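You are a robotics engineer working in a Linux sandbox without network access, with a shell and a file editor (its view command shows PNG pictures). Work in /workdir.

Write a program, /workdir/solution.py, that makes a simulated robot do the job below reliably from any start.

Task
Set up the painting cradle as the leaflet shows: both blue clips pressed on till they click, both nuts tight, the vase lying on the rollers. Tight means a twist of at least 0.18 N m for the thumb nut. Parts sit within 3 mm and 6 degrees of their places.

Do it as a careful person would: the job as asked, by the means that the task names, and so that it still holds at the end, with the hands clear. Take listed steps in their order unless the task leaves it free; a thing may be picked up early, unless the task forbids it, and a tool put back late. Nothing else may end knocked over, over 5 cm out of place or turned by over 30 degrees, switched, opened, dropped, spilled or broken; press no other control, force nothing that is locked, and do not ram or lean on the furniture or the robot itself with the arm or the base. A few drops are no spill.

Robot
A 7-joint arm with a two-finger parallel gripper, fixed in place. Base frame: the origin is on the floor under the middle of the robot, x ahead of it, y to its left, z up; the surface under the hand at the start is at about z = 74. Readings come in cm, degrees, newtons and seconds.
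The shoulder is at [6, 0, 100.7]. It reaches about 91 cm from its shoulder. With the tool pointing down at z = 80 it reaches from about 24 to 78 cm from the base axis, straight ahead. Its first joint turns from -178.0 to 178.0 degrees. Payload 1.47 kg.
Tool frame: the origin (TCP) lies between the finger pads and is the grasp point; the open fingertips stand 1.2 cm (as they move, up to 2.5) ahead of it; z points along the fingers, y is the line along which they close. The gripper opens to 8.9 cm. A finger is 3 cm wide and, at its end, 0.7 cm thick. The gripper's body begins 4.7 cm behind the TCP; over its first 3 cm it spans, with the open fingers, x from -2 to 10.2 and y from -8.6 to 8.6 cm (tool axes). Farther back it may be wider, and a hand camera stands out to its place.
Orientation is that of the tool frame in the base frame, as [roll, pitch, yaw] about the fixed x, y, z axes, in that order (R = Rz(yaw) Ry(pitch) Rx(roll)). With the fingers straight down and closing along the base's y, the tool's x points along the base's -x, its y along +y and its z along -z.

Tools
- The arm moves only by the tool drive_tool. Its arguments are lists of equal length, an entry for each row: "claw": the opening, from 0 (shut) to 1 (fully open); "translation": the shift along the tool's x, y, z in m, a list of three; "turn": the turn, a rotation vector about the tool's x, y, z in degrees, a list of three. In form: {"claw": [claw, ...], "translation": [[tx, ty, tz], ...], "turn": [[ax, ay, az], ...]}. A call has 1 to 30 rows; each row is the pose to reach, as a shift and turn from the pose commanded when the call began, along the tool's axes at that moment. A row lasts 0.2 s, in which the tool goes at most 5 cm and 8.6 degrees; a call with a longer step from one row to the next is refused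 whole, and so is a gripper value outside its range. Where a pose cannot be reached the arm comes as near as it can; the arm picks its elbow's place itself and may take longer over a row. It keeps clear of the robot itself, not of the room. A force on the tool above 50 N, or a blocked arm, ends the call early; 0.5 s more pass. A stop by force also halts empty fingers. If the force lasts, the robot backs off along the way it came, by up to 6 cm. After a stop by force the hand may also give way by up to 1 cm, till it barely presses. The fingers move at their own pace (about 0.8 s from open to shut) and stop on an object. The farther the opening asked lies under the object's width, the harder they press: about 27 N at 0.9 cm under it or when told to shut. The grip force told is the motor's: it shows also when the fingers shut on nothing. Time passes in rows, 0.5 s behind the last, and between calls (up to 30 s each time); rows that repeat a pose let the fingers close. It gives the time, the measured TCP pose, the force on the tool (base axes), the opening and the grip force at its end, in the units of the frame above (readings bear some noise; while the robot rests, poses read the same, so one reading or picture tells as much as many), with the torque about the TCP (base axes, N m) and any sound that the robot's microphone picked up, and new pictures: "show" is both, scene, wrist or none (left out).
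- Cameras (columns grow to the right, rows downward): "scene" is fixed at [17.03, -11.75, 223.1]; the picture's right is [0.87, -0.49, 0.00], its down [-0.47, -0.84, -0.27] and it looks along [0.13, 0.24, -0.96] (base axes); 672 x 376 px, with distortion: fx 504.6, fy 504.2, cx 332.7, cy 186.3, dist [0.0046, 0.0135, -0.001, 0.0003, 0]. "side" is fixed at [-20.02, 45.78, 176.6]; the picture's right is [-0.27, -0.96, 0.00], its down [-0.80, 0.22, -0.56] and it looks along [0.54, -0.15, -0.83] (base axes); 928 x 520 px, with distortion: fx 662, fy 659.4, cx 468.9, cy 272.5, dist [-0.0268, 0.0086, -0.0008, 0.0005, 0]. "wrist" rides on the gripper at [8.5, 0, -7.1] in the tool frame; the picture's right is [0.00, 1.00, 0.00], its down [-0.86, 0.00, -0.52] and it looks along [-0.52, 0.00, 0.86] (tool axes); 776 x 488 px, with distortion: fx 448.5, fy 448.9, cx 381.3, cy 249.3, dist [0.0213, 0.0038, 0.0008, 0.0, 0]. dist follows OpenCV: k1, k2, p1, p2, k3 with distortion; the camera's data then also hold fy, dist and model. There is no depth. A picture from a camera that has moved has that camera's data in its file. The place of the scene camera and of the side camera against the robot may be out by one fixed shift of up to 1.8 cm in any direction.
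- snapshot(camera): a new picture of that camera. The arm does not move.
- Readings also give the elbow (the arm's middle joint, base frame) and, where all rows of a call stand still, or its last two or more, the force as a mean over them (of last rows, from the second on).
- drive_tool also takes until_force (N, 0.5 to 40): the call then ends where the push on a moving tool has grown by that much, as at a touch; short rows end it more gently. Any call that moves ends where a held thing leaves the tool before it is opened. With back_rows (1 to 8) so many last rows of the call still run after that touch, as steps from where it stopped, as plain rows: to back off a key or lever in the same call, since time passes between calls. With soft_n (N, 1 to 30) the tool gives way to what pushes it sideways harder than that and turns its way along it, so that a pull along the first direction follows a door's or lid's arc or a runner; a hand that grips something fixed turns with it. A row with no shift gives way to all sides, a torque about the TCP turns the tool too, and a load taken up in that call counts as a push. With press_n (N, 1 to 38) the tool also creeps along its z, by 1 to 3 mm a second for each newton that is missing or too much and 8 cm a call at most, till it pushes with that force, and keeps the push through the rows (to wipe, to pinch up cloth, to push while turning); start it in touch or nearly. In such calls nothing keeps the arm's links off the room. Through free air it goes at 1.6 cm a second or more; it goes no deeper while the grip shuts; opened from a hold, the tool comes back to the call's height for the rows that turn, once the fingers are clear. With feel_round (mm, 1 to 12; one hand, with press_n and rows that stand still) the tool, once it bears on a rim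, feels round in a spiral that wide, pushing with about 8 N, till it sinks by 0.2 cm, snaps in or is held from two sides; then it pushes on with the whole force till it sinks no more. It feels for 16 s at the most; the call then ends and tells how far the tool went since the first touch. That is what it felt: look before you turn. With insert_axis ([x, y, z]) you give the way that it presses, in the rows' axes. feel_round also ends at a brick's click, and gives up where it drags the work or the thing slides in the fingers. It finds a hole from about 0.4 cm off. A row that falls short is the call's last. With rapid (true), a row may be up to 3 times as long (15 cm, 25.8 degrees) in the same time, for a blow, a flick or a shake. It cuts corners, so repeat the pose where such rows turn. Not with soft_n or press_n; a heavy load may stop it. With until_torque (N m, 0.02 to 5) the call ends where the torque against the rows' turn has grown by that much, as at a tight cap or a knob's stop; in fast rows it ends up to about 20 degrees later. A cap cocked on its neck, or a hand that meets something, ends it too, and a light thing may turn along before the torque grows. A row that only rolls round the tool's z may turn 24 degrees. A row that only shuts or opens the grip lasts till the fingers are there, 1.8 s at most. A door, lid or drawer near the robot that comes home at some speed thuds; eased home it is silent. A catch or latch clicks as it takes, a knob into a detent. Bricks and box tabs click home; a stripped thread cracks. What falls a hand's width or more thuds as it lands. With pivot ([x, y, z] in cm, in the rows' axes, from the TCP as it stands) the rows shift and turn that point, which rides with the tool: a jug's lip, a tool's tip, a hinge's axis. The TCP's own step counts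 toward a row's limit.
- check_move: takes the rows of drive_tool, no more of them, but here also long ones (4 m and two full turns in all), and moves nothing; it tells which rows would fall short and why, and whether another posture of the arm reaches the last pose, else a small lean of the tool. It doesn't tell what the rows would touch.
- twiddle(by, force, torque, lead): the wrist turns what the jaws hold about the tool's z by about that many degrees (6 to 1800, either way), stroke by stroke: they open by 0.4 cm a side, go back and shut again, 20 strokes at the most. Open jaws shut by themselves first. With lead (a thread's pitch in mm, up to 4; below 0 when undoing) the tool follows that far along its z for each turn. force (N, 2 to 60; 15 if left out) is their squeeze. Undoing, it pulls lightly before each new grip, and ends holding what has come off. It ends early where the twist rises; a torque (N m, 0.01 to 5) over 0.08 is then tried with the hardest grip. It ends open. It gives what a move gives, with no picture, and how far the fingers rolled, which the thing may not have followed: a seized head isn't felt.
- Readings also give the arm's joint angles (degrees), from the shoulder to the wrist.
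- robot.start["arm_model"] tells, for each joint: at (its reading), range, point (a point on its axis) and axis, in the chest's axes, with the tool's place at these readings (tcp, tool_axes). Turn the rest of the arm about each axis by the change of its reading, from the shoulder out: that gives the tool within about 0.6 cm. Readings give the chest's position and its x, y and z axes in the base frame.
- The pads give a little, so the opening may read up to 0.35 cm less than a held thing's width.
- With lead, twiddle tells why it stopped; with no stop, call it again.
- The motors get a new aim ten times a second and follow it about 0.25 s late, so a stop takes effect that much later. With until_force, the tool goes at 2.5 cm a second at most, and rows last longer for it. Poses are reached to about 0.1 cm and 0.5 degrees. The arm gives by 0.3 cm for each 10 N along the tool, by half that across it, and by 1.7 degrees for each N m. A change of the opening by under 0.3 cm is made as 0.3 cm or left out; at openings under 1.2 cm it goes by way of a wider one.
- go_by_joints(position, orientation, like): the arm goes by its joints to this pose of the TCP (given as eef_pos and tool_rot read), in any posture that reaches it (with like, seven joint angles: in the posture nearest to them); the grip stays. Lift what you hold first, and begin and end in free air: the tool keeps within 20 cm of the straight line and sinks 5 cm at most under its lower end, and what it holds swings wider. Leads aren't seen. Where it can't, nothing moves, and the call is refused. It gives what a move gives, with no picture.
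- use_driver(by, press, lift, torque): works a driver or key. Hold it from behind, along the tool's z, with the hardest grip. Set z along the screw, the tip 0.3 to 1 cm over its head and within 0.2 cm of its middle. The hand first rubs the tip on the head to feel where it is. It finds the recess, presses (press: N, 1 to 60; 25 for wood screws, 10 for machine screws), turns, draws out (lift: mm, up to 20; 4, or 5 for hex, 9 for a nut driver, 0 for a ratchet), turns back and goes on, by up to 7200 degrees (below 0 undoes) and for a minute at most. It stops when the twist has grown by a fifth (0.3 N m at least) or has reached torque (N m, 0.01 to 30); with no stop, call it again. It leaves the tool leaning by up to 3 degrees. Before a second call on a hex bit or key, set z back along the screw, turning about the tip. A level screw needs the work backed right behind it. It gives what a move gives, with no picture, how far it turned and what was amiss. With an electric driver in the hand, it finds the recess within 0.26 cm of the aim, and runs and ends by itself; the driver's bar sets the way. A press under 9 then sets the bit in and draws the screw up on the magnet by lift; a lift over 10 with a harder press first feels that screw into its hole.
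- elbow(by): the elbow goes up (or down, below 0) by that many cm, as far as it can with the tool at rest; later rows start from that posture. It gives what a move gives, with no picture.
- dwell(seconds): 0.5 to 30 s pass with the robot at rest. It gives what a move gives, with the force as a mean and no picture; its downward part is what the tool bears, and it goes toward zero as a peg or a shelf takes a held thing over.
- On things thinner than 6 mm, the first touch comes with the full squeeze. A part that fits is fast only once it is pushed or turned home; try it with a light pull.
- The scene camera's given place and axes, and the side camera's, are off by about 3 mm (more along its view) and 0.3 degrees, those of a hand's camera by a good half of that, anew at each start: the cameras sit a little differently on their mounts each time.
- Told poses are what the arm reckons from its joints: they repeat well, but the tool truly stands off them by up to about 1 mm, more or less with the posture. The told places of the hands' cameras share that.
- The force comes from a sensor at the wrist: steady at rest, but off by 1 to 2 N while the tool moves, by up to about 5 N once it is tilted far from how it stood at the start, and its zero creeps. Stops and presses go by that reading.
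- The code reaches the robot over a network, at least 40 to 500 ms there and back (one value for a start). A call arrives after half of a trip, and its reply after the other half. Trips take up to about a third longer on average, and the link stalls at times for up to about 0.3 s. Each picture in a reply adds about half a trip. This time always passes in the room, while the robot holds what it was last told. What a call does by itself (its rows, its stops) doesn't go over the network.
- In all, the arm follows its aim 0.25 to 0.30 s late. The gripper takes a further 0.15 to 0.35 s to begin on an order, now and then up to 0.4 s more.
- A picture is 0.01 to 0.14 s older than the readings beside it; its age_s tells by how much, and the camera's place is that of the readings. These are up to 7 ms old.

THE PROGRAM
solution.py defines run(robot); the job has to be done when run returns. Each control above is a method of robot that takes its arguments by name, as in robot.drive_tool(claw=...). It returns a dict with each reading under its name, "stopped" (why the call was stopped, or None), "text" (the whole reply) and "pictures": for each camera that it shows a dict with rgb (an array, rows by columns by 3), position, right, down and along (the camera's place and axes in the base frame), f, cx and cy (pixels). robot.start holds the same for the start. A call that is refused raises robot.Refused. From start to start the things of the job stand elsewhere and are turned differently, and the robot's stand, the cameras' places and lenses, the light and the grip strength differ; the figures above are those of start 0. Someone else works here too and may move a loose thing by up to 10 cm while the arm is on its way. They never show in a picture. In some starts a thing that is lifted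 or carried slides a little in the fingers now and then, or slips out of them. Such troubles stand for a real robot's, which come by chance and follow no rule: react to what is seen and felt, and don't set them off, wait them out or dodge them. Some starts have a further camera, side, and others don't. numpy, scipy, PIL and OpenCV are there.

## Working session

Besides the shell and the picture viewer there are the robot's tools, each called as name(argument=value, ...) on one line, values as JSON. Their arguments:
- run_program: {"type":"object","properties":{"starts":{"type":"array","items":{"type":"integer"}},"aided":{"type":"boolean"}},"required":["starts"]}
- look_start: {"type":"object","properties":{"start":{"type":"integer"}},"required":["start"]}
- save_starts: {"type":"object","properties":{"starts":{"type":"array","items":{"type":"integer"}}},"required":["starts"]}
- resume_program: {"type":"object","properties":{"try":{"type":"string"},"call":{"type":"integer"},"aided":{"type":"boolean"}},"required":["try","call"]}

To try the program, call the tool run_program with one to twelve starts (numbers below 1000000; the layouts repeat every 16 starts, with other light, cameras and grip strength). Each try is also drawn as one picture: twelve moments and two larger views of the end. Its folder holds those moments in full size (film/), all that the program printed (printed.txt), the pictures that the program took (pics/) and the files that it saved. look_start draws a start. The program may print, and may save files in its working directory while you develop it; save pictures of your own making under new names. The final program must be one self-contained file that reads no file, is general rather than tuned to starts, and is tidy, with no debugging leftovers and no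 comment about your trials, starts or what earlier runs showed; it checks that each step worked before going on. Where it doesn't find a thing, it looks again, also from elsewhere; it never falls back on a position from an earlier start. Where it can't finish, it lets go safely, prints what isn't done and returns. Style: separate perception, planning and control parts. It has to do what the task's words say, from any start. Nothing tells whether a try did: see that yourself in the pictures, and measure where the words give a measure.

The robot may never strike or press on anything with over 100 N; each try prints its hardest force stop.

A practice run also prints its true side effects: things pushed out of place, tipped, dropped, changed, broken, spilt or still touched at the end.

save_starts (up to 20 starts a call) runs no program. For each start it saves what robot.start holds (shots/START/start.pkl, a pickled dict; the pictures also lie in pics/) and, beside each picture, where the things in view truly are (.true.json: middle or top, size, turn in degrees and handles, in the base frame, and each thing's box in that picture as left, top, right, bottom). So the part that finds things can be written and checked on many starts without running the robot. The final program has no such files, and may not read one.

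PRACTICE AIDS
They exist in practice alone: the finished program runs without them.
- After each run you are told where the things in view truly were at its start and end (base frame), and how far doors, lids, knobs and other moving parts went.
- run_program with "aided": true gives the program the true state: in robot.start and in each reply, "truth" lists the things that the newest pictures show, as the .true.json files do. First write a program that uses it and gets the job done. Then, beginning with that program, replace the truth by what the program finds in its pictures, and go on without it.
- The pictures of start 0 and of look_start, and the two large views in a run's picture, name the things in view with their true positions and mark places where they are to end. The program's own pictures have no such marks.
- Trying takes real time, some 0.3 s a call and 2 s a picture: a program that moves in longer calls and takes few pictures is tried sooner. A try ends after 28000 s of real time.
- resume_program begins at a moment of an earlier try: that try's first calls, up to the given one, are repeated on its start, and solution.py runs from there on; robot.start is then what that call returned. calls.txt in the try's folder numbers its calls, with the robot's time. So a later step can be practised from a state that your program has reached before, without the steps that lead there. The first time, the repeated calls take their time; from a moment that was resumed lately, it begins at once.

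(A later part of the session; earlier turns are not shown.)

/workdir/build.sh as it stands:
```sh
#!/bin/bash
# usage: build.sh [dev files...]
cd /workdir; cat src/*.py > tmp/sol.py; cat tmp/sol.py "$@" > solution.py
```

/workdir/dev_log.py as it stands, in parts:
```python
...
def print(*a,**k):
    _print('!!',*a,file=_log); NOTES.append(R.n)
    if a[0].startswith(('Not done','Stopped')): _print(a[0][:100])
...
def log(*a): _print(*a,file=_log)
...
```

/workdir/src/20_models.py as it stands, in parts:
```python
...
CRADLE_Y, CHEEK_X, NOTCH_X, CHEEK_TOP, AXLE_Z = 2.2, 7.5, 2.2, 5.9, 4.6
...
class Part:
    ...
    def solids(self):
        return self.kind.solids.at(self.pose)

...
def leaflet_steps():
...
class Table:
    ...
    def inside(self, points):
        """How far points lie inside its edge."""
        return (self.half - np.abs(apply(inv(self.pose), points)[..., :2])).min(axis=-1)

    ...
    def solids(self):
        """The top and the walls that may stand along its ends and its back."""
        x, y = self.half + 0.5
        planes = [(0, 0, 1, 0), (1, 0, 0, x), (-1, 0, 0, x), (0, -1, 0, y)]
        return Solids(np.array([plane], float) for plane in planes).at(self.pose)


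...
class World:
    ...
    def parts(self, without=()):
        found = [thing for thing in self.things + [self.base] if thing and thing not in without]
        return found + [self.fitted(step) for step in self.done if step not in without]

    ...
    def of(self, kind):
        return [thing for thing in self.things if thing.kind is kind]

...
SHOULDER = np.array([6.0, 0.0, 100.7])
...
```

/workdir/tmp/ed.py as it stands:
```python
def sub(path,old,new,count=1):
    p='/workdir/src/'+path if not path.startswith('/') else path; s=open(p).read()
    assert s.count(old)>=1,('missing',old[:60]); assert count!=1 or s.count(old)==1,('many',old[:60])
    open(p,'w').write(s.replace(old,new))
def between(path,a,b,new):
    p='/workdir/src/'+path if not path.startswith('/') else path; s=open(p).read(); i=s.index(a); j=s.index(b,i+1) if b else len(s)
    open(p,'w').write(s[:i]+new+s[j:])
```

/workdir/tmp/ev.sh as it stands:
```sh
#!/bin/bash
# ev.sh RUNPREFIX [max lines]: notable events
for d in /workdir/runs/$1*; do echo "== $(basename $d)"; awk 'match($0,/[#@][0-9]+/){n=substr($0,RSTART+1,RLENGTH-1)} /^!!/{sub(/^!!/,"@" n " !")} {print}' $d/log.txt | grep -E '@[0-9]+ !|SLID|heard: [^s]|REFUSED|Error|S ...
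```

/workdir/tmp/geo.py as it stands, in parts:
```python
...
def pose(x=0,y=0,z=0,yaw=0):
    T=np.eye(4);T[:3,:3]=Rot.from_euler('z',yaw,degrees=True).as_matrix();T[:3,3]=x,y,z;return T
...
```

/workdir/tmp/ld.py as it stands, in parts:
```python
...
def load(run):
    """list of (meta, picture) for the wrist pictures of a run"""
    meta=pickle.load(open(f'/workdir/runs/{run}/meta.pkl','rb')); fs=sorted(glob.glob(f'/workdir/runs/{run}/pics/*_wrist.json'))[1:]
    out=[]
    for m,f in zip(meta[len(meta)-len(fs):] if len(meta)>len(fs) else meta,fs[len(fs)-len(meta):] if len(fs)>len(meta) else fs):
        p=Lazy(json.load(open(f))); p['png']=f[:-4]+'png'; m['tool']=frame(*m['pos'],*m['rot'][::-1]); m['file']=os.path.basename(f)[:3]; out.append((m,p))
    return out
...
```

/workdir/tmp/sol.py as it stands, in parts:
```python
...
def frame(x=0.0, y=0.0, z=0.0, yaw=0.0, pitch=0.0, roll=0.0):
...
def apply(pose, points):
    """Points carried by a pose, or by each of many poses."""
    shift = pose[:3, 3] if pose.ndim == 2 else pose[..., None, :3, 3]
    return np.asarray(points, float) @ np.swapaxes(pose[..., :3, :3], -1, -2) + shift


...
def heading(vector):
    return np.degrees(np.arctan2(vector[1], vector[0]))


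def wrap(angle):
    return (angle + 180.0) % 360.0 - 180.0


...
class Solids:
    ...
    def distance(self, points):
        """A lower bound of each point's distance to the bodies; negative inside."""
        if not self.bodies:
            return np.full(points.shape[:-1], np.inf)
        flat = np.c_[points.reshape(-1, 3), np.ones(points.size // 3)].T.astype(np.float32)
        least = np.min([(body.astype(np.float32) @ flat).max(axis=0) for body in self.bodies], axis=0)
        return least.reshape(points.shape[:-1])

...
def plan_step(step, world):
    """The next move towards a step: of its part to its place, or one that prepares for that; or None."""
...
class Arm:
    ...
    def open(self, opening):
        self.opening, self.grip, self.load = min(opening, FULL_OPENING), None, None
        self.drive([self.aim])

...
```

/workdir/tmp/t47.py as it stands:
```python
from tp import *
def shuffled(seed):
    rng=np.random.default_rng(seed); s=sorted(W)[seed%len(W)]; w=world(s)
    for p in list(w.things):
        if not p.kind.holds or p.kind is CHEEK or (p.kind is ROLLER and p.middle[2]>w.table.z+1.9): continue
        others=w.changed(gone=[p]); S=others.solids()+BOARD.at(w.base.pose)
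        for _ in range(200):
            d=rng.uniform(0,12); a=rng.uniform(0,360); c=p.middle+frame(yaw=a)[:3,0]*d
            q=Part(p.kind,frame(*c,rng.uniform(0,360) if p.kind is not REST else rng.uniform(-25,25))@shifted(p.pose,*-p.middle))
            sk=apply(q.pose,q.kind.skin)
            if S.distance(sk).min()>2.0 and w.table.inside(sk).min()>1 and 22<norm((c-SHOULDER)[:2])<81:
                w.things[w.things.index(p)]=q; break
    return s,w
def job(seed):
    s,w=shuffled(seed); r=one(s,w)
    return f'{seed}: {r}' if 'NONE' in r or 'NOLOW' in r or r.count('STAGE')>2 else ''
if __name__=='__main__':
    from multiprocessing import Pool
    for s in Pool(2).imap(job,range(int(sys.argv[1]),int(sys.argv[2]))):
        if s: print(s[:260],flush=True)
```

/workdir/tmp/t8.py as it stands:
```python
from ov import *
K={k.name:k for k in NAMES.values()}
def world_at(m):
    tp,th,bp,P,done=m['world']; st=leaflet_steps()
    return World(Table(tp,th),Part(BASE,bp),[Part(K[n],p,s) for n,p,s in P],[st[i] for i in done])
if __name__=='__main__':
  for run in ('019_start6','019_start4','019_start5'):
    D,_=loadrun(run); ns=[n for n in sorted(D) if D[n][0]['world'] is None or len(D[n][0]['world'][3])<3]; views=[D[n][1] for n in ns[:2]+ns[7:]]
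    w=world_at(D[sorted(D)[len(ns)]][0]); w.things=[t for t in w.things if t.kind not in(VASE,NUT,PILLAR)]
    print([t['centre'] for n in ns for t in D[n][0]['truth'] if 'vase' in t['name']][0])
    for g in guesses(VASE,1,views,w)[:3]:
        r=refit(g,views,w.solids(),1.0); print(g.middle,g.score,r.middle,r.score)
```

```bash
cd /workdir/tmp; export OMP_NUM_THREADS=1 OPENBLAS_NUM_THREADS=1; cat > t48.py <<'EOF'
from t47 import *
for seed,idx in ((12,0),(26,0),(31,0),(21,3)):
    s,w=shuffled(seed); S=leaflet_steps()
    for st in S[:idx]: w.things.remove(w.of(st.kind)[0]); w.done.append(st)
    if idx==3:
        tr=plan_step(S[3],w)
        if isinstance(tr,Transfer) and tr.step: w.things.remove(tr.part); w.done.append(S[3]); idx=4
    st=S[idx]
    for p in w.of(st.kind):
        near=[(t.kind.name,round(float(t.solids.distance(apply(p.pose,p.kind.skin)).min()),1)) for t in w.parts([p]) if t.solids.distance(apply(p.pose,p.kind.skin)).min()<7]
        print(seed,p.kind.name,'r',norm((p.middle-SHOULDER)[:2]).round(),'rel yaw',wrap(2*(heading(p.pose[:3,0])-heading(p.middle-SHOULDER))).round()/2,'inside',w.table.inside(p.middle).round(),near,type(plan_step(st,w)).__name__)
EOF
python t48.py
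```

```text
12 drip pan r 77.0 rel yaw -54.5 inside 16.0 [('vase', 2.6)] Shove
26 drip pan r 80.0 rel yaw -84.0 inside 15.0 [('vase', 3.5)] NoneType
31 drip pan r 78.0 rel yaw -82.0 inside 10.0 [] Shove
21 rubber roller r 69.0 rel yaw -53.5 inside 3.0 [] NoneType
```

run_program(starts=[96,97,98,99,102,104], aided=true)

```text
start 96: the program ran to its end; ended at 983 s after 294 calls; force stops 0; side effects: none; picture: runs/035_start96/film.png
truly, at the start (base frame, cm): cradle base middle [42.4, 31.1, 79.0], turned -45.0 degrees; drip pan middle [60.0, 10.8, 74.9], turned 131.0 degrees; slotted cheek middle [29.7, 65.9, 78.0], turned -44.0 degrees; rubber roller middle [19.2, 49.1, 76.2], turned -48.0 degrees; rest pillar middle [66.1, -5.8, 76.9], turned -177.0 degrees; slotted cheek middle [34.0, 61.7, 78.0], turned -44.0 degrees; rubber roller middle [23.3, 52.8, 76.2], turned -48.0 degrees; rest pillar middle [39.4, 12.1, 76.9], turned 1.0 degrees; hand rest middle [29.1, 25.0, 74.6], turned -55.0 degrees; brush cup middle [60.4, -3.4, 76.4], turned -157.0 degrees; half painted vase middle [74.7, 21.6, 80.0], turned 177.0 degrees; keeper clip middle [21.4, 75.4, 74.9], turned -9.0 degrees; thumb nut middle [43.3, 8.7, 74.9], turned 105.0 degrees; keeper clip middle [15.7, 40.6, 74.9], turned -167.0 degrees; thumb nut middle [48.7, 6.1, 74.9], turned -146.0 degrees; roller holder middle [21.3, 51.0, 74.7], turned -48.0 degrees
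truly, at the end (base frame, cm): cradle base middle [42.4, 31.1, 79.0], turned -45.0 degrees; drip pan middle [44.0, 32.7, 75.9], turned 135.0 degrees; slotted cheek middle [49.3, 27.3, 78.2], turned -45.0 degrees; rubber roller middle [45.5, 34.2, 79.6], turned -45.0 degrees; rest pillar middle [30.3, 34.5, 78.9], turned -115.0 degrees; slotted cheek middle [38.6, 38.0, 78.2], turned -45.0 degrees; rubber roller middle [42.4, 31.2, 79.6], turned -45.0 degrees; rest pillar middle [45.7, 19.0, 78.9], turned -4.0 degrees; hand rest middle [38.1, 26.8, 82.4], turned -45.0 degrees; brush cup middle [53.8, 25.4, 77.4], turned -175.0 degrees; half painted vase middle [43.9, 32.7, 82.8], turned 45.0 degrees; keeper clip middle [49.3, 27.3, 80.7], turned -45.0 degrees; thumb nut middle [45.8, 19.0, 83.9], turned 30.0 degrees; keeper clip middle [38.6, 38.0, 80.7], turned 135.0 degrees; thumb nut middle [30.3, 34.5, 83.9], turned -44.0 degrees; leaflet middle [58.0, 47.6, 87.3], turned -47.0 degrees
notes [294]

start 97: the program ran to its end; ended at 1129 s after 339 calls; force stops 0; side effects: none; picture: runs/035_start97/film.png
truly, at the start (base frame, cm): cradle base middle [42.4, 31.1, 79.0], turned -45.0 degrees; drip pan middle [66.2, 18.4, 74.9], turned -33.0 degrees; slotted cheek middle [25.1, 67.7, 78.0], turned -41.0 degrees; rubber roller middle [21.3, 47.5, 76.2], turned -45.0 degrees; rest pillar middle [79.6, 19.0, 76.9], turned -146.0 degrees; slotted cheek middle [29.6, 63.7, 78.0], turned -41.0 degrees; rubber roller middle [16.0, 42.3, 75.4], turned 127.0 degrees; rest pillar middle [62.0, 13.0, 76.9], turned -24.0 degrees; hand rest middle [23.9, 24.3, 74.6], turned 137.0 degrees; brush cup middle [71.2, 3.6, 76.4], turned -16.0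 degrees; half painted vase middle [71.4, -8.8, 80.0], turned 127.0 degrees; keeper clip middle [16.5, 77.9, 74.9], turned 18.0 degrees; thumb nut middle [42.2, 11.1, 74.9], turned -176.0 degrees; keeper clip middle [2.7, 50.8, 74.9], turned -104.0 degrees; thumb nut middle [78.7, 5.3, 74.9], turned 80.0 degrees
truly, at the end (base frame, cm): cradle base middle [42.4, 31.1, 79.0], turned -45.0 degrees; drip pan middle [44.0, 32.7, 75.9], turned -45.0 degrees; slotted cheek middle [49.3, 27.4, 78.2], turned -45.0 degrees; rubber roller middle [45.6, 34.2, 79.6], turned -45.0 degrees; rest pillar middle [45.8, 19.0, 78.9], turned 129.0 degrees; slotted cheek middle [38.7, 38.0, 78.2], turned -45.0 degrees; rubber roller middle [42.4, 31.2, 79.6], turned 135.0 degrees; rest pillar middle [30.2, 34.6, 78.9], turned 22.0 degrees; hand rest middle [38.0, 26.7, 82.4], turned 135.0 degrees; brush cup middle [53.8, 25.4, 77.4], turned -40.0 degrees; half painted vase middle [43.9, 32.8, 82.7], turned 45.0 degrees; keeper clip middle [49.3, 27.4, 80.7], turned 135.0 degrees; thumb nut middle [30.3, 34.5, 83.9], turned -61.0 degrees; keeper clip middle [38.7, 38.0, 80.7], turned 135.0 degrees; thumb nut middle [45.8, 19.0, 83.9], turned 0.0 degrees; leaflet middle [60.0, 48.7, 87.3], turned -45.0 degrees
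notes [238, 339]

start 98: the program ran to its end; ended at 1154 s after 351 calls; force stops 0; side effects: none; picture: runs/035_start98/film.png
truly, at the start (base frame, cm): cradle base middle [47.0, 22.0, 79.0], turned -90.0 degrees; drip pan middle [45.4, -27.3, 74.9], turned 86.0 degrees; slotted cheek middle [59.5, 56.2, 78.0], turned -78.0 degrees; rubber roller middle [30.9, 42.1, 75.4], turned -67.0 degrees; rest pillar middle [37.1, -2.7, 76.9], turned -25.0 degrees; slotted cheek middle [60.7, 50.4, 78.0], turned -78.0 degrees; rubber roller middle [46.9, 50.3, 76.2], turned -76.0 degrees; rest pillar middle [47.6, 0.1, 76.9], turned -100.0 degrees; hand rest middle [30.4, 16.5, 74.6], turned -81.0 degrees; brush cup middle [77.2, -7.6, 76.4], turned -166.0 degrees; half painted vase middle [53.5, -5.3, 80.0], turned -86.0 degrees; keeper clip middle [50.0, 64.0, 74.9], turned 95.0 degrees; thumb nut middle [51.6, -13.5, 74.9], turned -114.0 degrees; keeper clip middle [54.4, 70.9, 74.9], turned 133.0 degrees; thumb nut middle [43.6, -7.7, 74.9], turned -162.0 degrees; roller holder middle [44.2, 49.6, 74.7], turned -76.0 degrees
truly, at the end (base frame, cm): cradle base middle [47.0, 22.0, 79.0], turned -90.0 degrees; drip pan middle [49.1, 22.0, 75.9], turned 90.0 degrees; slotted cheek middle [49.2, 14.5, 78.2], turned 90.0 degrees; rubber roller middle [51.4, 22.0, 79.6], turned -90.0 degrees; rest pillar middle [40.9, 11.0, 78.9], turned -65.0 degrees; slotted cheek middle [49.2, 29.5, 78.2], turned -90.0 degrees; rubber roller middle [47.0, 21.9, 79.6], turned -90.0 degrees; rest pillar middle [40.8, 33.0, 78.9], turned -55.0 degrees; hand rest middle [40.8, 22.0, 82.4], turned -90.0 degrees; brush cup middle [51.1, 9.9, 77.4],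 turned -88.0 degrees; half painted vase middle [49.2, 22.1, 82.7], turned -1.0 degrees; keeper clip middle [49.2, 29.5, 80.7], turned -90.0 degrees; thumb nut middle [40.8, 33.0, 83.9], turned -89.0 degrees; keeper clip middle [49.2, 14.5, 80.7], turned 90.0 degrees; thumb nut middle [40.8, 11.0, 83.9], turned 106.0 degrees; leaflet middle [70.3, 21.0, 87.3], turned -89.0 degrees
notes [351]

start 99: the program ran to its end; ended at 1035 s after 324 calls; force stops 0; side effects: none; picture: runs/035_start99/film.png
truly, at the start (base frame, cm): cradle base middle [31.7, 43.0, 79.0], turned 133.0 degrees; drip pan middle [71.6, 16.3, 74.9], turned -129.0 degrees; slotted cheek middle [31.1, 81.5, 78.0], turned -45.0 degrees; rubber roller middle [11.2, 59.4, 76.2], turned -45.0 degrees; rest pillar middle [54.9, 23.2, 76.9], turned 173.0 degrees; slotted cheek middle [35.3, 77.3, 78.0], turned -45.0 degrees; rubber roller middle [15.1, 63.4, 76.2], turned -45.0 degrees; rest pillar middle [40.9, 25.3, 76.9], turned -147.0 degrees; hand rest middle [16.4, 34.7, 74.6], turned 150.0 degrees; brush cup middle [47.2, 20.6, 76.4], turned 87.0 degrees; half painted vase middle [67.0, 31.8, 80.0], turned -56.0 degrees; keeper clip middle [-6.5, 63.8, 74.9], turned 114.0 degrees; thumb nut middle [52.9, 10.3, 74.9], turned -162.0 degrees; keeper clip middle [0.8, 47.9, 74.9], turned -152.0 degrees; thumb nut middle [55.1, -3.1, 74.9], turned 51.0 degrees; leaflet middle [50.2, 53.9, 87.3], turned -45.0 degrees
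truly, at the end (base frame, cm): cradle base middle [31.7, 43.0, 79.0], turned 133.0 degrees; drip pan middle [30.2, 41.6, 75.9], turned -47.0 degrees; slotted cheek middle [25.0, 47.0, 78.2], turned -47.0 degrees; rubber roller middle [31.7, 43.0, 79.6], turned -47.0 degrees; rest pillar middle [43.6, 39.1, 78.9], turned 171.0 degrees; slotted cheek middle [35.1, 36.0, 78.2], turned 133.0 degrees; rubber roller middle [28.5, 40.0, 79.6], turned -47.0 degrees; rest pillar middle [28.7, 55.2, 78.9], turned -119.0 degrees; hand rest middle [36.2, 47.3, 82.4], turned 133.0 degrees; brush cup middle [20.5, 49.2, 77.4], turned 175.0 degrees; half painted vase middle [30.0, 41.5, 82.7], turned 44.0 degrees; keeper clip middle [35.1, 36.0, 80.7], turned 133.0 degrees; thumb nut middle [43.7, 39.2, 83.9], turned -179.0 degrees; keeper clip middle [25.0, 47.0, 80.7], turned 133.0 degrees; thumb nut middle [28.7, 55.3, 83.9], turned 101.0 degrees; leaflet middle [50.2, 53.9, 87.3], turned -45.0 degrees
notes [324]

start 102: the program ran to its end; ended at 1081 s after 308 calls; force stops 0; side effects: none; picture: runs/035_start102/film.png
truly, at the start (base frame, cm): cradle base middle [37.7, 40.8, 79.0], turned 127.0 degrees; drip pan middle [62.9, 7.3, 74.9], turned 130.0 degrees; slotted cheek middle [21.7, 74.1, 78.0], turned -21.0 degrees; rubber roller middle [2.5, 55.6, 75.4], turned 159.0 degrees; rest pillar middle [69.6, 32.9, 76.9], turned -98.0 degrees; slotted cheek middle [27.3, 71.9, 78.0], turned -21.0 degrees; rubber roller middle [18.9, 59.9, 76.2], turned -46.0 degrees; rest pillar middle [54.4, 17.6, 76.9], turned -133.0 degrees; hand rest middle [18.4, 35.4, 74.6], turned -64.0 degrees; brush cup middle [32.1, 21.2, 76.4], turned 134.0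 degrees; half painted vase middle [47.8, 13.9, 80.0], turned 77.0 degrees; keeper clip middle [6.8, 80.1, 74.9], turned -135.0 degrees; thumb nut middle [53.1, 25.7, 74.9], turned 49.0 degrees; keeper clip middle [5.6, 67.8, 74.9], turned -19.0 degrees; thumb nut middle [60.2, 22.9, 74.9], turned -146.0 degrees
truly, at the end (base frame, cm): cradle base middle [37.7, 40.8, 79.0], turned 127.0 degrees; drip pan middle [35.9, 39.5, 75.9], turned 127.0 degrees; slotted cheek middle [40.4, 33.5, 78.2], turned -53.0 degrees; rubber roller middle [37.7, 40.8, 79.6], turned 127.0 degrees; rest pillar middle [35.9, 53.3, 78.9], turned -100.0 degrees; slotted cheek middle [31.4, 45.5, 78.2], turned -53.0 degrees; rubber roller middle [34.1, 38.1, 79.6], turned -53.0 degrees; rest pillar middle [49.2, 35.8, 78.9], turned -117.0 degrees; hand rest middle [42.6, 44.5, 82.4], turned -53.0 degrees; brush cup middle [27.2, 48.0, 77.4], turned -156.0 degrees; half painted vase middle [35.9, 39.5, 82.7], turned 37.0 degrees; keeper clip middle [31.4, 45.5, 80.7], turned -53.0 degrees; thumb nut middle [36.0, 53.3, 83.9], turned 45.0 degrees; keeper clip middle [40.4, 33.5, 80.7], turned -53.0 degrees; thumb nut middle [49.3, 35.8, 83.9], turned -175.0 degrees; leaflet middle [52.9, 55.8, 87.3], turned -45.0 degrees
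notes [308]

start 104: the program ran to its end; ended at 1123 s after 360 calls; force stops 0; side effects: none; picture: runs/035_start104/film.png
truly, at the start (base frame, cm): cradle base middle [38.9, 34.7, 79.0], turned -45.0 degrees; drip pan middle [57.3, 20.4, 74.9], turned -56.0 degrees; slotted cheek middle [25.4, 67.1, 78.0], turned -44.0 degrees; rubber roller middle [-1.9, 64.6, 75.4], turned -131.0 degrees; rest pillar middle [28.4, 18.8, 76.9], turned -140.0 degrees; slotted cheek middle [29.8, 62.9, 78.0], turned -44.0 degrees; rubber roller middle [11.5, 41.0, 75.4], turned 146.0 degrees; rest pillar middle [52.9, 37.1, 76.9], turned -92.0 degrees; hand rest middle [29.8, 25.0, 74.6], turned -41.0 degrees; brush cup middle [73.6, 8.8, 76.4], turned -173.0 degrees; half painted vase middle [72.9, 24.4, 80.0], turned 174.0 degrees; keeper clip middle [13.4, 71.0, 74.9], turned -53.0 degrees; thumb nut middle [46.3, 9.4, 74.9], turned 149.0 degrees; keeper clip middle [24.0, 78.3, 74.9], turned 19.0 degrees; thumb nut middle [48.0, 15.8, 74.9], turned -174.0 degrees; roller holder middle [19.8, 53.0, 74.7], turned -45.0 degrees
truly, at the end (base frame, cm): cradle base middle [38.9, 34.7, 79.0], turned -45.0 degrees; drip pan middle [40.5, 36.2, 75.9], turned -45.0 degrees; slotted cheek middle [45.7, 30.9, 78.2], turned -45.0 degrees; rubber roller middle [38.9, 34.6, 79.6], turned -45.0 degrees; rest pillar middle [42.2, 22.5, 78.9], turned -163.0 degrees; slotted cheek middle [35.1, 41.6, 78.2], turned -45.0 degrees; rubber roller middle [42.0, 37.8, 79.6], turned 135.0 degrees; rest pillar middle [26.7, 38.1, 78.9], turned -26.0 degrees; hand rest middle [34.5, 30.3, 82.4], turned -45.0 degrees; brush cup middle [50.2, 29.0, 77.4],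 turned 151.0 degrees; half painted vase middle [40.4, 36.3, 82.8], turned 45.0 degrees; keeper clip middle [35.1, 41.6, 80.7], turned -45.0 degrees; thumb nut middle [42.3, 22.5, 83.9], turned 75.0 degrees; keeper clip middle [45.7, 30.9, 80.7], turned -45.0 degrees; thumb nut middle [26.7, 38.1, 83.9], turned -138.0 degrees; leaflet middle [56.5, 52.2, 87.3], turned -45.0 degrees
notes [193, 360]
```

```bash
cd /workdir; tmp/ev.sh 035 14 84
```

```text
== 035_start102

== 035_start104
@193 ! clip: the fingers did not close on the part|@203 11s FOUND clip [29.05 79.52 74.86] mytilt0 s0.94 err[-0.05 0.02 -0.04] -0.1 til|@221 11s FOUND clip [20.66 79.06 74.85] mytilt0 s0.94 err[-0.04 0.06 -0.05] 0.0 tilt
== 035_start96
@81 INHAND cheek off[-0.18 0.03 0.48] tilt0 SLID
== 035_start97
@238 ! nut does not show where it was|@249 5s FOUND nut [37.19 15.25 74.97] mytilt5 s0.81 err[-0.11 0.05 0.07] -0.0 tilt0
== 035_start98
@82 INHAND cheek off[-0.25 -0.01 0.14] tilt0 SLID|@172 INHAND clip off[-0.06 0.01 0.33] tilt0 SLID
== 035_start99
@81 INHAND cheek off[-0.21 -0.02 0.16] tilt1 SLID
```

```bash
cd /workdir/tmp; export OMP_NUM_THREADS=1 OPENBLAS_NUM_THREADS=1; cat > t49.py <<'EOF'
from dd import *
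for d in sorted(glob.glob('/workdir/runs/'+sys.argv[1]+'*')):
    if not os.path.exists(d+'/meta.pkl'): continue
    meta=pickle.load(open(d+'/meta.pkl','rb'))
    if not meta[-1]['truth'] or not meta[-1]['world'] or len(meta[-1]['world'][4])<14: continue
    T=[t for m in meta[-5:] for t in m['truth']]; b=[t for t in T if t['name']=='cradle base'][0]; w=world_at(meta[-1])
    B=frame(*b['centre'][:2],74,heading(w.base.pose[:3,0]))
    f=lambda n:sorted({tuple((apply(inv(B),t['centre'])).round(2).tolist()) for t in T if n in t['name']})
    L=[l for l in open(d+'/log.txt') if 'vase' in l and ('fit_in' in l or 'INHAND' in l)]
    print(os.path.basename(d),'vase',f('vase')[-1][0],'rollers',[p[0] for p in f('rubber')],'z',round(w.table.z,2),'| seen',[round(float(np.array(l.split('d[')[1].split()[:2],float)@B[:2,0]),2) for l in L if 'fit_in' in l][::2])
EOF
python t49.py '03[0245]'
```

```text
030_start48 vase -0.21 rollers [0.07, 0.08] z 74.08 | seen [-0.14]
030_start49 vase 0.06 rollers [0.04, 0.14] z 74.12 | seen [0.11]
030_start56 vase -0.15 rollers [-0.02, -0.0] z 74.04 | seen [0.01]
032_start54 vase -0.03 rollers [0.06, 0.09] z 74.13 | seen [-0.0]
032_start55 vase -0.09 rollers [0.1, 0.12] z 74.12 | seen [-0.15]
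032_start69 vase -0.0 rollers [-0.0, 0.14] z 74.17 | seen [-0.3, 0.01]
032_start73 vase -0.14 rollers [0.07, 0.07] z 74.08 | seen [-0.11]
032_start74 vase -0.07 rollers [0.0, 0.07] z 74.12 | seen [-0.01]
034_start68 vase -0.1 rollers [-0.01, 0.0] z 74.09 | seen [-0.04]
034_start75 vase -0.14 rollers [0.0, 0.07] z 74.11 | seen [-0.11]
034_start76 vase -0.1 rollers [0.0, -0.0] z 74.13 | seen [-0.1]
034_start77 vase -0.09 rollers [-0.09, -0.0] z 74.07 | seen [-0.02]
034_start78 vase -0.22 rollers [-0.15, -0.14] z 74.04 | seen [-0.08]
034_start79 vase 0.0 rollers [-0.07, -0.07] z 74.15 | seen [-0.23, 0.04]
035_start102 vase 0.05 rollers [0.0, 0.01] z 74.01 | seen [0.05]
035_start104 vase -0.07 rollers [-0.0, 0.07] z 74.0 | seen [-0.06]
035_start96 vase -0.07 rollers [-0.07, -0.0] z 74.04 | seen [-0.06]
035_start97 vase -0.15 rollers [-0.07, 0.05] z 74.06 | seen [-0.06]
035_start98 vase -0.1 rollers [0.0, 0.1] z 74.11 | seen [-0.06]
035_start99 vase 0.06 rollers [-0.01, -0.0] z 74.04 | seen [0.1]
```

```bash
cd /workdir/tmp; python -c "
from ed import *
sub('20_models.py','frame(-6.05, CRADLE_Y, vase)','frame(-5.98, CRADLE_Y, vase)')"; cd ..; ./build.sh dev_log.py
```

```text
(no output)
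```

run_program(starts=[201,202,203,204,205,215], aided=true)

```text
start 201: the program ran to its end; ended at 1198 s after 374 calls; force stops 0; side effects: none; picture: runs/036_start201/film.png
truly, at the start (base frame, cm): cradle base middle [53.0, 27.6, 79.0], turned -45.0 degrees; drip pan middle [64.9, 7.0, 74.9], turned -148.0 degrees; slotted cheek middle [37.5, 64.6, 78.0], turned -39.0 degrees; rubber roller middle [18.4, 67.9, 75.4], turned -131.0 degrees; rest pillar middle [73.9, 17.2, 76.9], turned -111.0 degrees; slotted cheek middle [42.2, 60.9, 78.0], turned -39.0 degrees; rubber roller middle [35.3, 45.9, 76.2], turned -72.0 degrees; rest pillar middle [51.1, 3.6, 76.9], turned -35.0 degrees; hand rest middle [44.9, 16.1, 74.6], turned -44.0 degrees; brush cup middle [70.7, 1.1, 76.4], turned 28.0 degrees; half painted vase middle [79.2, -5.3, 80.0], turned -90.0 degrees; keeper clip middle [10.3, 48.5, 74.9], turned 147.0 degrees; thumb nut middle [38.8, 11.7, 74.9], turned 171.0 degrees; keeper clip middle [27.0, 30.8, 74.9], turned 12.0 degrees; thumb nut middle [81.3, 17.0, 74.9], turned 30.0 degrees
truly, at the end (base frame, cm): cradle base middle [53.0, 27.6, 79.0], turned -45.0 degrees; drip pan middle [54.4, 29.2, 75.9], turned 135.0 degrees; slotted cheek middle [59.9, 23.9, 78.2], turned -45.0 degrees; rubber roller middle [56.2, 30.7, 79.6], turned 135.0 degrees; rest pillar middle [40.9, 30.9, 78.9], turned -81.0 degrees; slotted cheek middle [49.3, 34.4, 78.2], turned -45.0 degrees; rubber roller middle [53.0, 27.6, 79.6], turned -45.0 degrees; rest pillar middle [56.4, 15.5, 78.9], turned -29.0 degrees; hand rest middle [48.6, 23.2, 82.4], turned -45.0 degrees; brush cup middle [64.3, 21.9, 77.4], turned 4.0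 degrees; half painted vase middle [54.6, 29.2, 82.7], turned -134.0 degrees; keeper clip middle [49.3, 34.4, 80.7], turned 136.0 degrees; thumb nut middle [40.9, 31.0, 83.9], turned -96.0 degrees; keeper clip middle [59.9, 23.9, 80.7], turned -45.0 degrees; thumb nut middle [56.4, 15.4, 83.9], turned -48.0 degrees; leaflet middle [69.3, 44.1, 87.3], turned -42.0 degrees
notes [239, 374]

start 202: the program ran to its end; ended at 1091 s after 330 calls; force stops 0; side effects: none; picture: runs/036_start202/film.png
truly, at the start (base frame, cm): cradle base middle [49.1, -2.1, 79.0], turned 86.0 degrees; drip pan middle [34.9, -35.0, 74.9], turned 85.0 degrees; slotted cheek middle [62.6, 28.3, 78.0], turned -89.0 degrees; rubber roller middle [43.7, 23.5, 76.2], turned -90.0 degrees; rest pillar middle [44.4, -47.9, 76.9], turned -177.0 degrees; slotted cheek middle [62.6, 22.3, 78.0], turned -89.0 degrees; rubber roller middle [34.9, 22.5, 75.4], turned -80.0 degrees; rest pillar middle [33.1, -17.3, 76.9], turned -120.0 degrees; hand rest middle [32.9, -1.0, 74.6], turned -99.0 degrees; brush cup middle [45.7, -24.2, 76.4], turned 94.0 degrees; half painted vase middle [48.3, -36.0, 80.0], turned 143.0 degrees; keeper clip middle [49.6, 38.8, 74.9], turned -48.0 degrees; thumb nut middle [35.7, -24.6, 74.9], turned -97.0 degrees; keeper clip middle [35.2, 41.9, 74.9], turned 30.0 degrees; thumb nut middle [56.5, -35.0, 74.9], turned 21.0 degrees; roller holder middle [46.5, 23.5, 74.7], turned -90.0 degrees
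truly, at the end (base frame, cm): cradle base middle [49.1, -2.1, 79.0], turned 86.0 degrees; drip pan middle [46.9, -1.9, 75.9], turned 86.0 degrees; slotted cheek middle [47.5, 5.5, 78.2], turned -94.0 degrees; rubber roller middle [44.7, -1.8, 79.6], turned -94.0 degrees; rest pillar middle [54.5, -13.5, 78.9], turned -169.0 degrees; slotted cheek middle [46.4, -9.4, 78.2], turned -94.0 degrees; rubber roller middle [49.1, -2.2, 79.6], turned -94.0 degrees; rest pillar middle [56.0, 8.4, 78.9], turned -76.0 degrees; hand rest middle [55.3, -2.5, 82.4], turned -94.0 degrees; brush cup middle [45.9, 10.2, 77.4], turned -167.0 degrees; half painted vase middle [46.9, -1.9, 82.8], turned 176.0 degrees; keeper clip middle [46.4, -9.4, 80.7], turned -94.0 degrees; thumb nut middle [56.1, 8.4, 83.9], turned -67.0 degrees; keeper clip middle [47.5, 5.5, 80.7], turned 86.0 degrees; thumb nut middle [54.5, -13.5, 83.9], turned 2.0 degrees; leaflet middle [71.9, -3.0, 87.3], turned -90.0 degrees
notes [48, 330]

start 203: the program ran to its end; ended at 1082 s after 318 calls; force stops 0; side effects: none; picture: runs/036_start203/film.png
truly, at the start (base frame, cm): cradle base middle [42.4, 38.2, 79.0], turned -45.0 degrees; drip pan middle [67.5, -1.5, 74.9], turned 89.0 degrees; slotted cheek middle [31.8, 76.6, 78.0], turned -44.0 degrees; rubber roller middle [14.0, 47.9, 75.4], turned 78.0 degrees; rest pillar middle [80.6, 25.0, 76.9], turned -6.0 degrees; slotted cheek middle [36.1, 72.5, 78.0], turned -44.0 degrees; rubber roller middle [26.7, 59.5, 76.2], turned -43.0 degrees; rest pillar middle [51.8, 12.1, 76.9], turned 114.0 degrees; hand rest middle [30.7, 29.6, 74.6], turned -52.0 degrees; brush cup middle [45.6, 15.5, 76.4], turned 49.0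 degrees; half painted vase middle [84.5, 16.1, 80.0], turned 133.0 degrees; keeper clip middle [12.7, 64.3, 74.9], turned -47.0 degrees; thumb nut middle [58.1, 22.6, 74.9], turned -12.0 degrees; keeper clip middle [4.1, 57.1, 74.9], turned 16.0 degrees; thumb nut middle [55.8, 4.7, 74.9], turned 56.0 degrees; leaflet middle [59.2, 55.4, 87.3], turned -48.0 degrees
truly, at the end (base frame, cm): cradle base middle [42.4, 38.2, 79.0], turned -45.0 degrees; drip pan middle [43.9, 39.9, 75.9], turned 135.0 degrees; slotted cheek middle [49.3, 34.4, 78.2], turned -45.0 degrees; rubber roller middle [42.4, 38.3, 79.6], turned 135.0 degrees; rest pillar middle [45.8, 25.9, 78.9], turned -72.0 degrees; slotted cheek middle [38.7, 45.1, 78.2], turned -45.0 degrees; rubber roller middle [45.5, 41.3, 79.6], turned -45.0 degrees; rest pillar middle [30.2, 41.6, 78.9], turned 157.0 degrees; hand rest middle [38.1, 33.9, 82.4], turned -45.0 degrees; brush cup middle [53.8, 32.4, 77.4], turned 6.0 degrees; half painted vase middle [43.9, 39.8, 82.7], turned 45.0 degrees; keeper clip middle [38.7, 45.1, 80.7], turned -45.0 degrees; thumb nut middle [30.3, 41.6, 83.9], turned 69.0 degrees; keeper clip middle [49.3, 34.4, 80.7], turned -45.0 degrees; thumb nut middle [45.8, 26.0, 83.9], turned -14.0 degrees; leaflet middle [59.2, 55.4, 87.3], turned -48.0 degrees
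notes [97, 318]

start 204: the program ran to its end; ended at 944 s after 296 calls; force stops 0; side effects: none; picture: runs/036_start204/film.png
truly, at the start (base frame, cm): cradle base middle [57.0, 2.0, 79.0], turned -90.0 degrees; drip pan middle [59.9, -42.2, 74.9], turned -5.0 degrees; slotted cheek middle [72.0, 34.0, 78.0], turned -85.0 degrees; rubber roller middle [54.3, 27.2, 76.2], turned -94.0 degrees; rest pillar middle [43.9, -20.7, 76.9], turned -3.0 degrees; slotted cheek middle [72.5, 28.0, 78.0], turned -85.0 degrees; rubber roller middle [51.3, 55.4, 75.4], turned 158.0 degrees; rest pillar middle [48.2, -29.6, 76.9], turned -30.0 degrees; hand rest middle [44.5, 5.8, 74.6], turned -92.0 degrees; brush cup middle [61.3, -21.0, 76.4], turned -72.0 degrees; half painted vase middle [74.0, -33.4, 80.0], turned -54.0 degrees; keeper clip middle [57.0, 42.1, 74.9], turned -150.0 degrees; thumb nut middle [69.0, -9.7, 74.9], turned 72.0 degrees; keeper clip middle [45.8, 40.6, 74.9], turned 107.0 degrees; thumb nut middle [52.9, -31.7, 74.9], turned 5.0 degrees
truly, at the end (base frame, cm): cradle base middle [57.0, 2.0, 79.0], turned -90.0 degrees; drip pan middle [59.2, 2.1, 75.9], turned -90.0 degrees; slotted cheek middle [59.2, -5.5, 78.2], turned -90.0 degrees; rubber roller middle [57.0, 1.9, 79.6], turned -90.0 degrees; rest pillar middle [50.8, -9.1, 78.9], turned -10.0 degrees; slotted cheek middle [59.2, 9.5, 78.2], turned -90.0 degrees; rubber roller middle [61.5, 2.1, 79.6], turned 90.0 degrees; rest pillar middle [50.7, 12.9, 78.9], turned 18.0 degrees; hand rest middle [50.8, 2.0, 82.4], turned -90.0 degrees; brush cup middle [61.0, -10.0, 77.4], turned -113.0 degrees; half painted vase middle [59.3, 2.1, 82.7], turned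 0.0 degrees; keeper clip middle [59.2, -5.5, 80.7], turned -89.0 degrees; thumb nut middle [50.8, -9.0, 83.9], turned 9.0 degrees; keeper clip middle [59.2, 9.5, 80.7], turned 90.0 degrees; thumb nut middle [50.8, 13.0, 83.9], turned 103.0 degrees; leaflet middle [81.9, 2.0, 87.3], turned -90.0 degrees
notes [296]

start 205: the program ran to its end; ended at 1117 s after 356 calls; force stops 0; side effects: none; picture: runs/036_start205/film.png
truly, at the start (base frame, cm): cradle base middle [52.0, 2.0, 79.0], turned -90.0 degrees; drip pan middle [53.2, -42.5, 74.9], turned 167.0 degrees; slotted cheek middle [69.3, 31.0, 78.0], turned -82.0 degrees; rubber roller middle [37.1, 39.6, 75.4], turned -112.0 degrees; rest pillar middle [37.8, -23.5, 76.9], turned -128.0 degrees; slotted cheek middle [70.2, 25.1, 78.0], turned -82.0 degrees; rubber roller middle [55.4, 33.1, 76.2], turned -93.0 degrees; rest pillar middle [55.3, -33.4, 76.9], turned -55.0 degrees; hand rest middle [34.6, 8.8, 74.6], turned -95.0 degrees; brush cup middle [36.2, -33.7, 76.4], turned -16.0 degrees; half painted vase middle [44.3, -19.9, 80.0], turned 3.0 degrees; keeper clip middle [74.2, 43.1, 74.9], turned -74.0 degrees; thumb nut middle [61.1, -35.7, 74.9], turned -175.0 degrees; keeper clip middle [43.7, 21.6, 74.9], turned -90.0 degrees; thumb nut middle [51.6, -27.5, 74.9], turned -21.0 degrees; leaflet middle [74.5, -4.2, 87.3], turned -89.0 degrees
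truly, at the end (base frame, cm): cradle base middle [52.0, 2.0, 79.0], turned -90.0 degrees; drip pan middle [54.1, 2.0, 75.9], turned 90.0 degrees; slotted cheek middle [54.3, 9.5, 78.2], turned -90.0 degrees; rubber roller middle [56.4, 2.0, 79.6], turned -90.0 degrees; rest pillar middle [45.8, -9.0, 78.9], turned -129.0 degrees; slotted cheek middle [54.2, -5.5, 78.2], turned -90.0 degrees; rubber roller middle [52.1, 2.0, 79.6], turned -90.0 degrees; rest pillar middle [45.8, 13.0, 78.9], turned 3.0 degrees; hand rest middle [45.8, 1.9, 82.4], turned -90.0 degrees; brush cup middle [56.0, -10.1, 77.4], turned -30.0 degrees; half painted vase middle [54.2, 2.1, 82.8], turned 180.0 degrees; keeper clip middle [54.2, -5.5, 80.7], turned 90.0 degrees; thumb nut middle [45.8, -9.0, 83.9], turned 111.0 degrees; keeper clip middle [54.3, 9.5, 80.7], turned -90.0 degrees; thumb nut middle [45.8, 13.0, 83.9], turned 78.0 degrees; leaflet middle [74.5, -4.2, 87.3], turned -89.0 degrees
notes [149, 204, 305, 356]

start 215: the program ran to its end; ended at 1427 s after 475 calls; force stops 0; side effects: none; picture: runs/036_start215/film.png
truly, at the start (base frame, cm): cradle base middle [47.0, 2.0, 79.0], turned -90.0 degrees; drip pan middle [35.7, -23.9, 74.9], turned -8.0 degrees; slotted cheek middle [61.0, 35.0, 78.0], turned -90.0 degrees; rubber roller middle [50.6, 50.0, 75.4], turned -20.0 degrees; rest pillar middle [27.6, -7.9, 76.9], turned 134.0 degrees; slotted cheek middle [61.0, 29.0, 78.0], turned -90.0 degrees; rubber roller middle [48.0, 30.9, 76.2], turned -109.0 degrees; rest pillar middle [56.0, -37.6, 76.9], turned -28.0 degrees; hand rest middle [32.8, 3.8, 74.6], turned -89.0 degrees; brush cup middle [73.7, -28.5, 76.4], turned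 8.0 degrees; half painted vase middle [51.9, -22.3, 80.0], turned -5.0 degrees; keeper clip middle [30.8, 22.4, 74.9], turned 14.0 degrees; thumb nut middle [46.4, -34.7, 74.9], turned 12.0 degrees; keeper clip middle [63.0, 44.5, 74.9], turned -10.0 degrees; thumb nut middle [32.7, -37.1, 74.9], turned -161.0 degrees; leaflet middle [68.3, 3.2, 87.3], turned -87.0 degrees
truly, at the end (base frame, cm): cradle base middle [47.0, 2.0, 79.0], turned -90.0 degrees; drip pan middle [49.4, 1.9, 75.9], turned -90.0 degrees; slotted cheek middle [49.3, 9.5, 78.2], turned -90.0 degrees; rubber roller middle [47.1, 1.9, 79.6], turned -90.0 degrees; rest pillar middle [40.9, -9.0, 78.9], turned 157.0 degrees; slotted cheek middle [49.2, -5.5, 78.2], turned -90.0 degrees; rubber roller middle [51.5, 1.9, 79.6], turned -90.0 degrees; rest pillar middle [40.9, 12.9, 78.9], turned 51.0 degrees; hand rest middle [40.8, 1.9, 82.4], turned -90.0 degrees; brush cup middle [51.1, -10.1, 77.4], turned 75.0 degrees; half painted vase middle [49.2, 2.0, 82.8], turned 180.0 degrees; keeper clip middle [49.2, -5.5, 80.7], turned -90.0 degrees; thumb nut middle [40.8, 13.0, 83.9], turned -100.0 degrees; keeper clip middle [49.3, 9.5, 80.7], turned -90.0 degrees; thumb nut middle [40.8, -9.0, 83.9], turned 144.0 degrees; leaflet middle [68.3, 3.2, 87.3], turned -87.0 degrees
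notes [80, 219, 360, 475]
```

```bash
cd /workdir; tmp/ev.sh 036 14 84
```

```text
== 036_start201
@54 INHAND pan off[-0.17 0.25 0.11] tilt1 SLID|@69 INHAND cheek off[-0.21 -0.02 0.16] tilt0 SLID|@127 INHAND roller off[-0.15 0.16 0.17] tilt15 SLID|@239 ! hand rest: the hand does not show where it was|@249 19s FOUND hand rest [39.18 19.67 74.85] mytilt4 s0.73 err[ 0.08 -0.03 0.25] 0.0|@260 INHAND hand off[-0.11 0.09 0.33] tilt4 SLID|@304 INHAND nut off[-0.13 0.14 0.19] tilt0 SLID|@336 INHAND vase off[-0.25 -0.01 0.16] tilt90 SLID|@359 INHAND vase off[-0.24 0.03 0.21] tilt90 SLID
== 036_start202
@48 ! pan does not show where it was|@58 28s FOUND pan [ 34.41 -44.13 74.93] mytilt0 s0.90 err[ 0.01 -0.03 0.03] -0.2 til
== 036_start203
@97 ! roller: the fingers were held up on the way to the roller|@108 10s FOUND roller [11.31 49.59 75.42] mytilt6 s0.95 err[-0.09 -0.01 0.02] -0.2 t
== 036_start204

== 036_start205
@149 ! clip: the part has left the fingers|@161 10s FOUND clip [49.65 20.56 74.91] mytilt0 s0.90 err[0.05 0.06 0.01] -0.1 tilt0|@204 ! pillar: the part has left the fingers|@216 5s FOUND pillar [ 55.28 -33.25 76.94] mytilt0 s0.91 err[-0.02 0.05 0.04] 0.0 ti|@242 INHAND pillar off[-0.49 0.11 1.5 ] tilt1 SLID|@305 ! cup does not show where it was|@316 8s FOUND cup [ 36.3 -33.72 76.47] mytilt0 s0.73 confirmed err[ 0.1 -0.02 0.07] 
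== 036_start215
heard: thud | stopped in row 9: the held thing left the tool|@80 ! cheek: the part has left the fingers|@92 22s FOUND cheek [63.35 32.32 76.61] mytilt90 s0.75 err[ 0.15 -0.08 0.01] 23.1 ti|@219 ! clip: the part has left the fingers|@232 8s FOUND clip [63.31 44.32 74.87] mytilt0 s0.92 err[ 0.21 -0.08 -0.03] -0.4 til|@293 INHAND pillar off[-0.19 -0.05 0.24] tilt0 SLID|@360 ! cup: the part has left the fingers|@372 7s FOUND cup [ 64.32 -22.38 75.68] mytilt90 s0.84 err[ 0.12 -0.08 -0.12] -0.0 t|@394 INHAND cup off[-0.39 -0.07 0.06] tilt180 SLID|@410 plan_step took 10s
```

```bash
cd /workdir; ls; wc -l src/*.py; cat build.sh; ls tries 2>/dev/null | tail -20; cat tmp/ev.sh; cat tmp/lg.sh
```

```text
build.sh
dev_drop.py
dev_force.py
dev_log.py
dev_mess.py
dev_scatter.py
dev_survey.py
dev_thorough.py
dev_x.py
log.txt
pics
runs
shots
solution.py
src
start0
tmp
   234 src/10_geometry.py
   360 src/20_models.py
   232 src/30_view.py
   209 src/40_scene.py
   176 src/45_fallen.py
   489 src/50_planning.py
   173 src/60_control.py
   170 src/65_scout.py
   272 src/70_job.py
  2315 total
#!/bin/bash
# usage: build.sh [dev files...]
cd /workdir; cat src/*.py > tmp/sol.py; cat tmp/sol.py "$@" > solution.py
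#!/bin/bash
# ev.sh RUNPREFIX [max lines]: notable events
for d in /workdir/runs/$1*; do echo "== $(basename $d)"; awk 'match($0,/[#@][0-9]+/){n=substr($0,RSTART+1,RLENGTH-1)} /^!!/{sub(/^!!/,"@" n " !")} {print}' $d/log.txt | grep -E '@[0-9]+ !|SLID|heard: [^s]|REFUSED|Error|SHORT.*False|RESULT False|press RES|find_fallen|took' | grep -v "cradle is set up" | sed -e 's/.* p\[.*heard/heard/' -e 's/^ *//' -e 's/; the commanded pose.*//' -e 's/find_fallen //' -e 's/  */ /g' -e 's/\(rubber\|slotted\|rest\|keeper\|thumb\|brush\|drip\) \([a-z]\)/\2/g' -e 's/! \([a-z ]*\): the \1/! \1/' | cut -c1-${3:-110} | uniq | head -${2:-12} | paste -sd'|' ; done
#!/bin/bash
# lg.sh RUN [from-call] [lines] [width]: compact log
d=/workdir/runs/$1; [ -d $d ] || d=$(ls -d /workdir/runs/$1* | tail -1)
awk -v f="${2:-0}" 'match($0,/[#@][0-9]+/){n=substr($0,RSTART+1,RLENGTH-1)+0} n>=f' $d/log.txt | sed -e 's/the force on the tool changed by as much as was asked.*got/FORCE/' -e 's/ J\[[^]]*\]//' -e "s/'until_force'/uf/" -e 's/ drive / d/' | cut -c1-${4:-200} | head -${3:-60}
```

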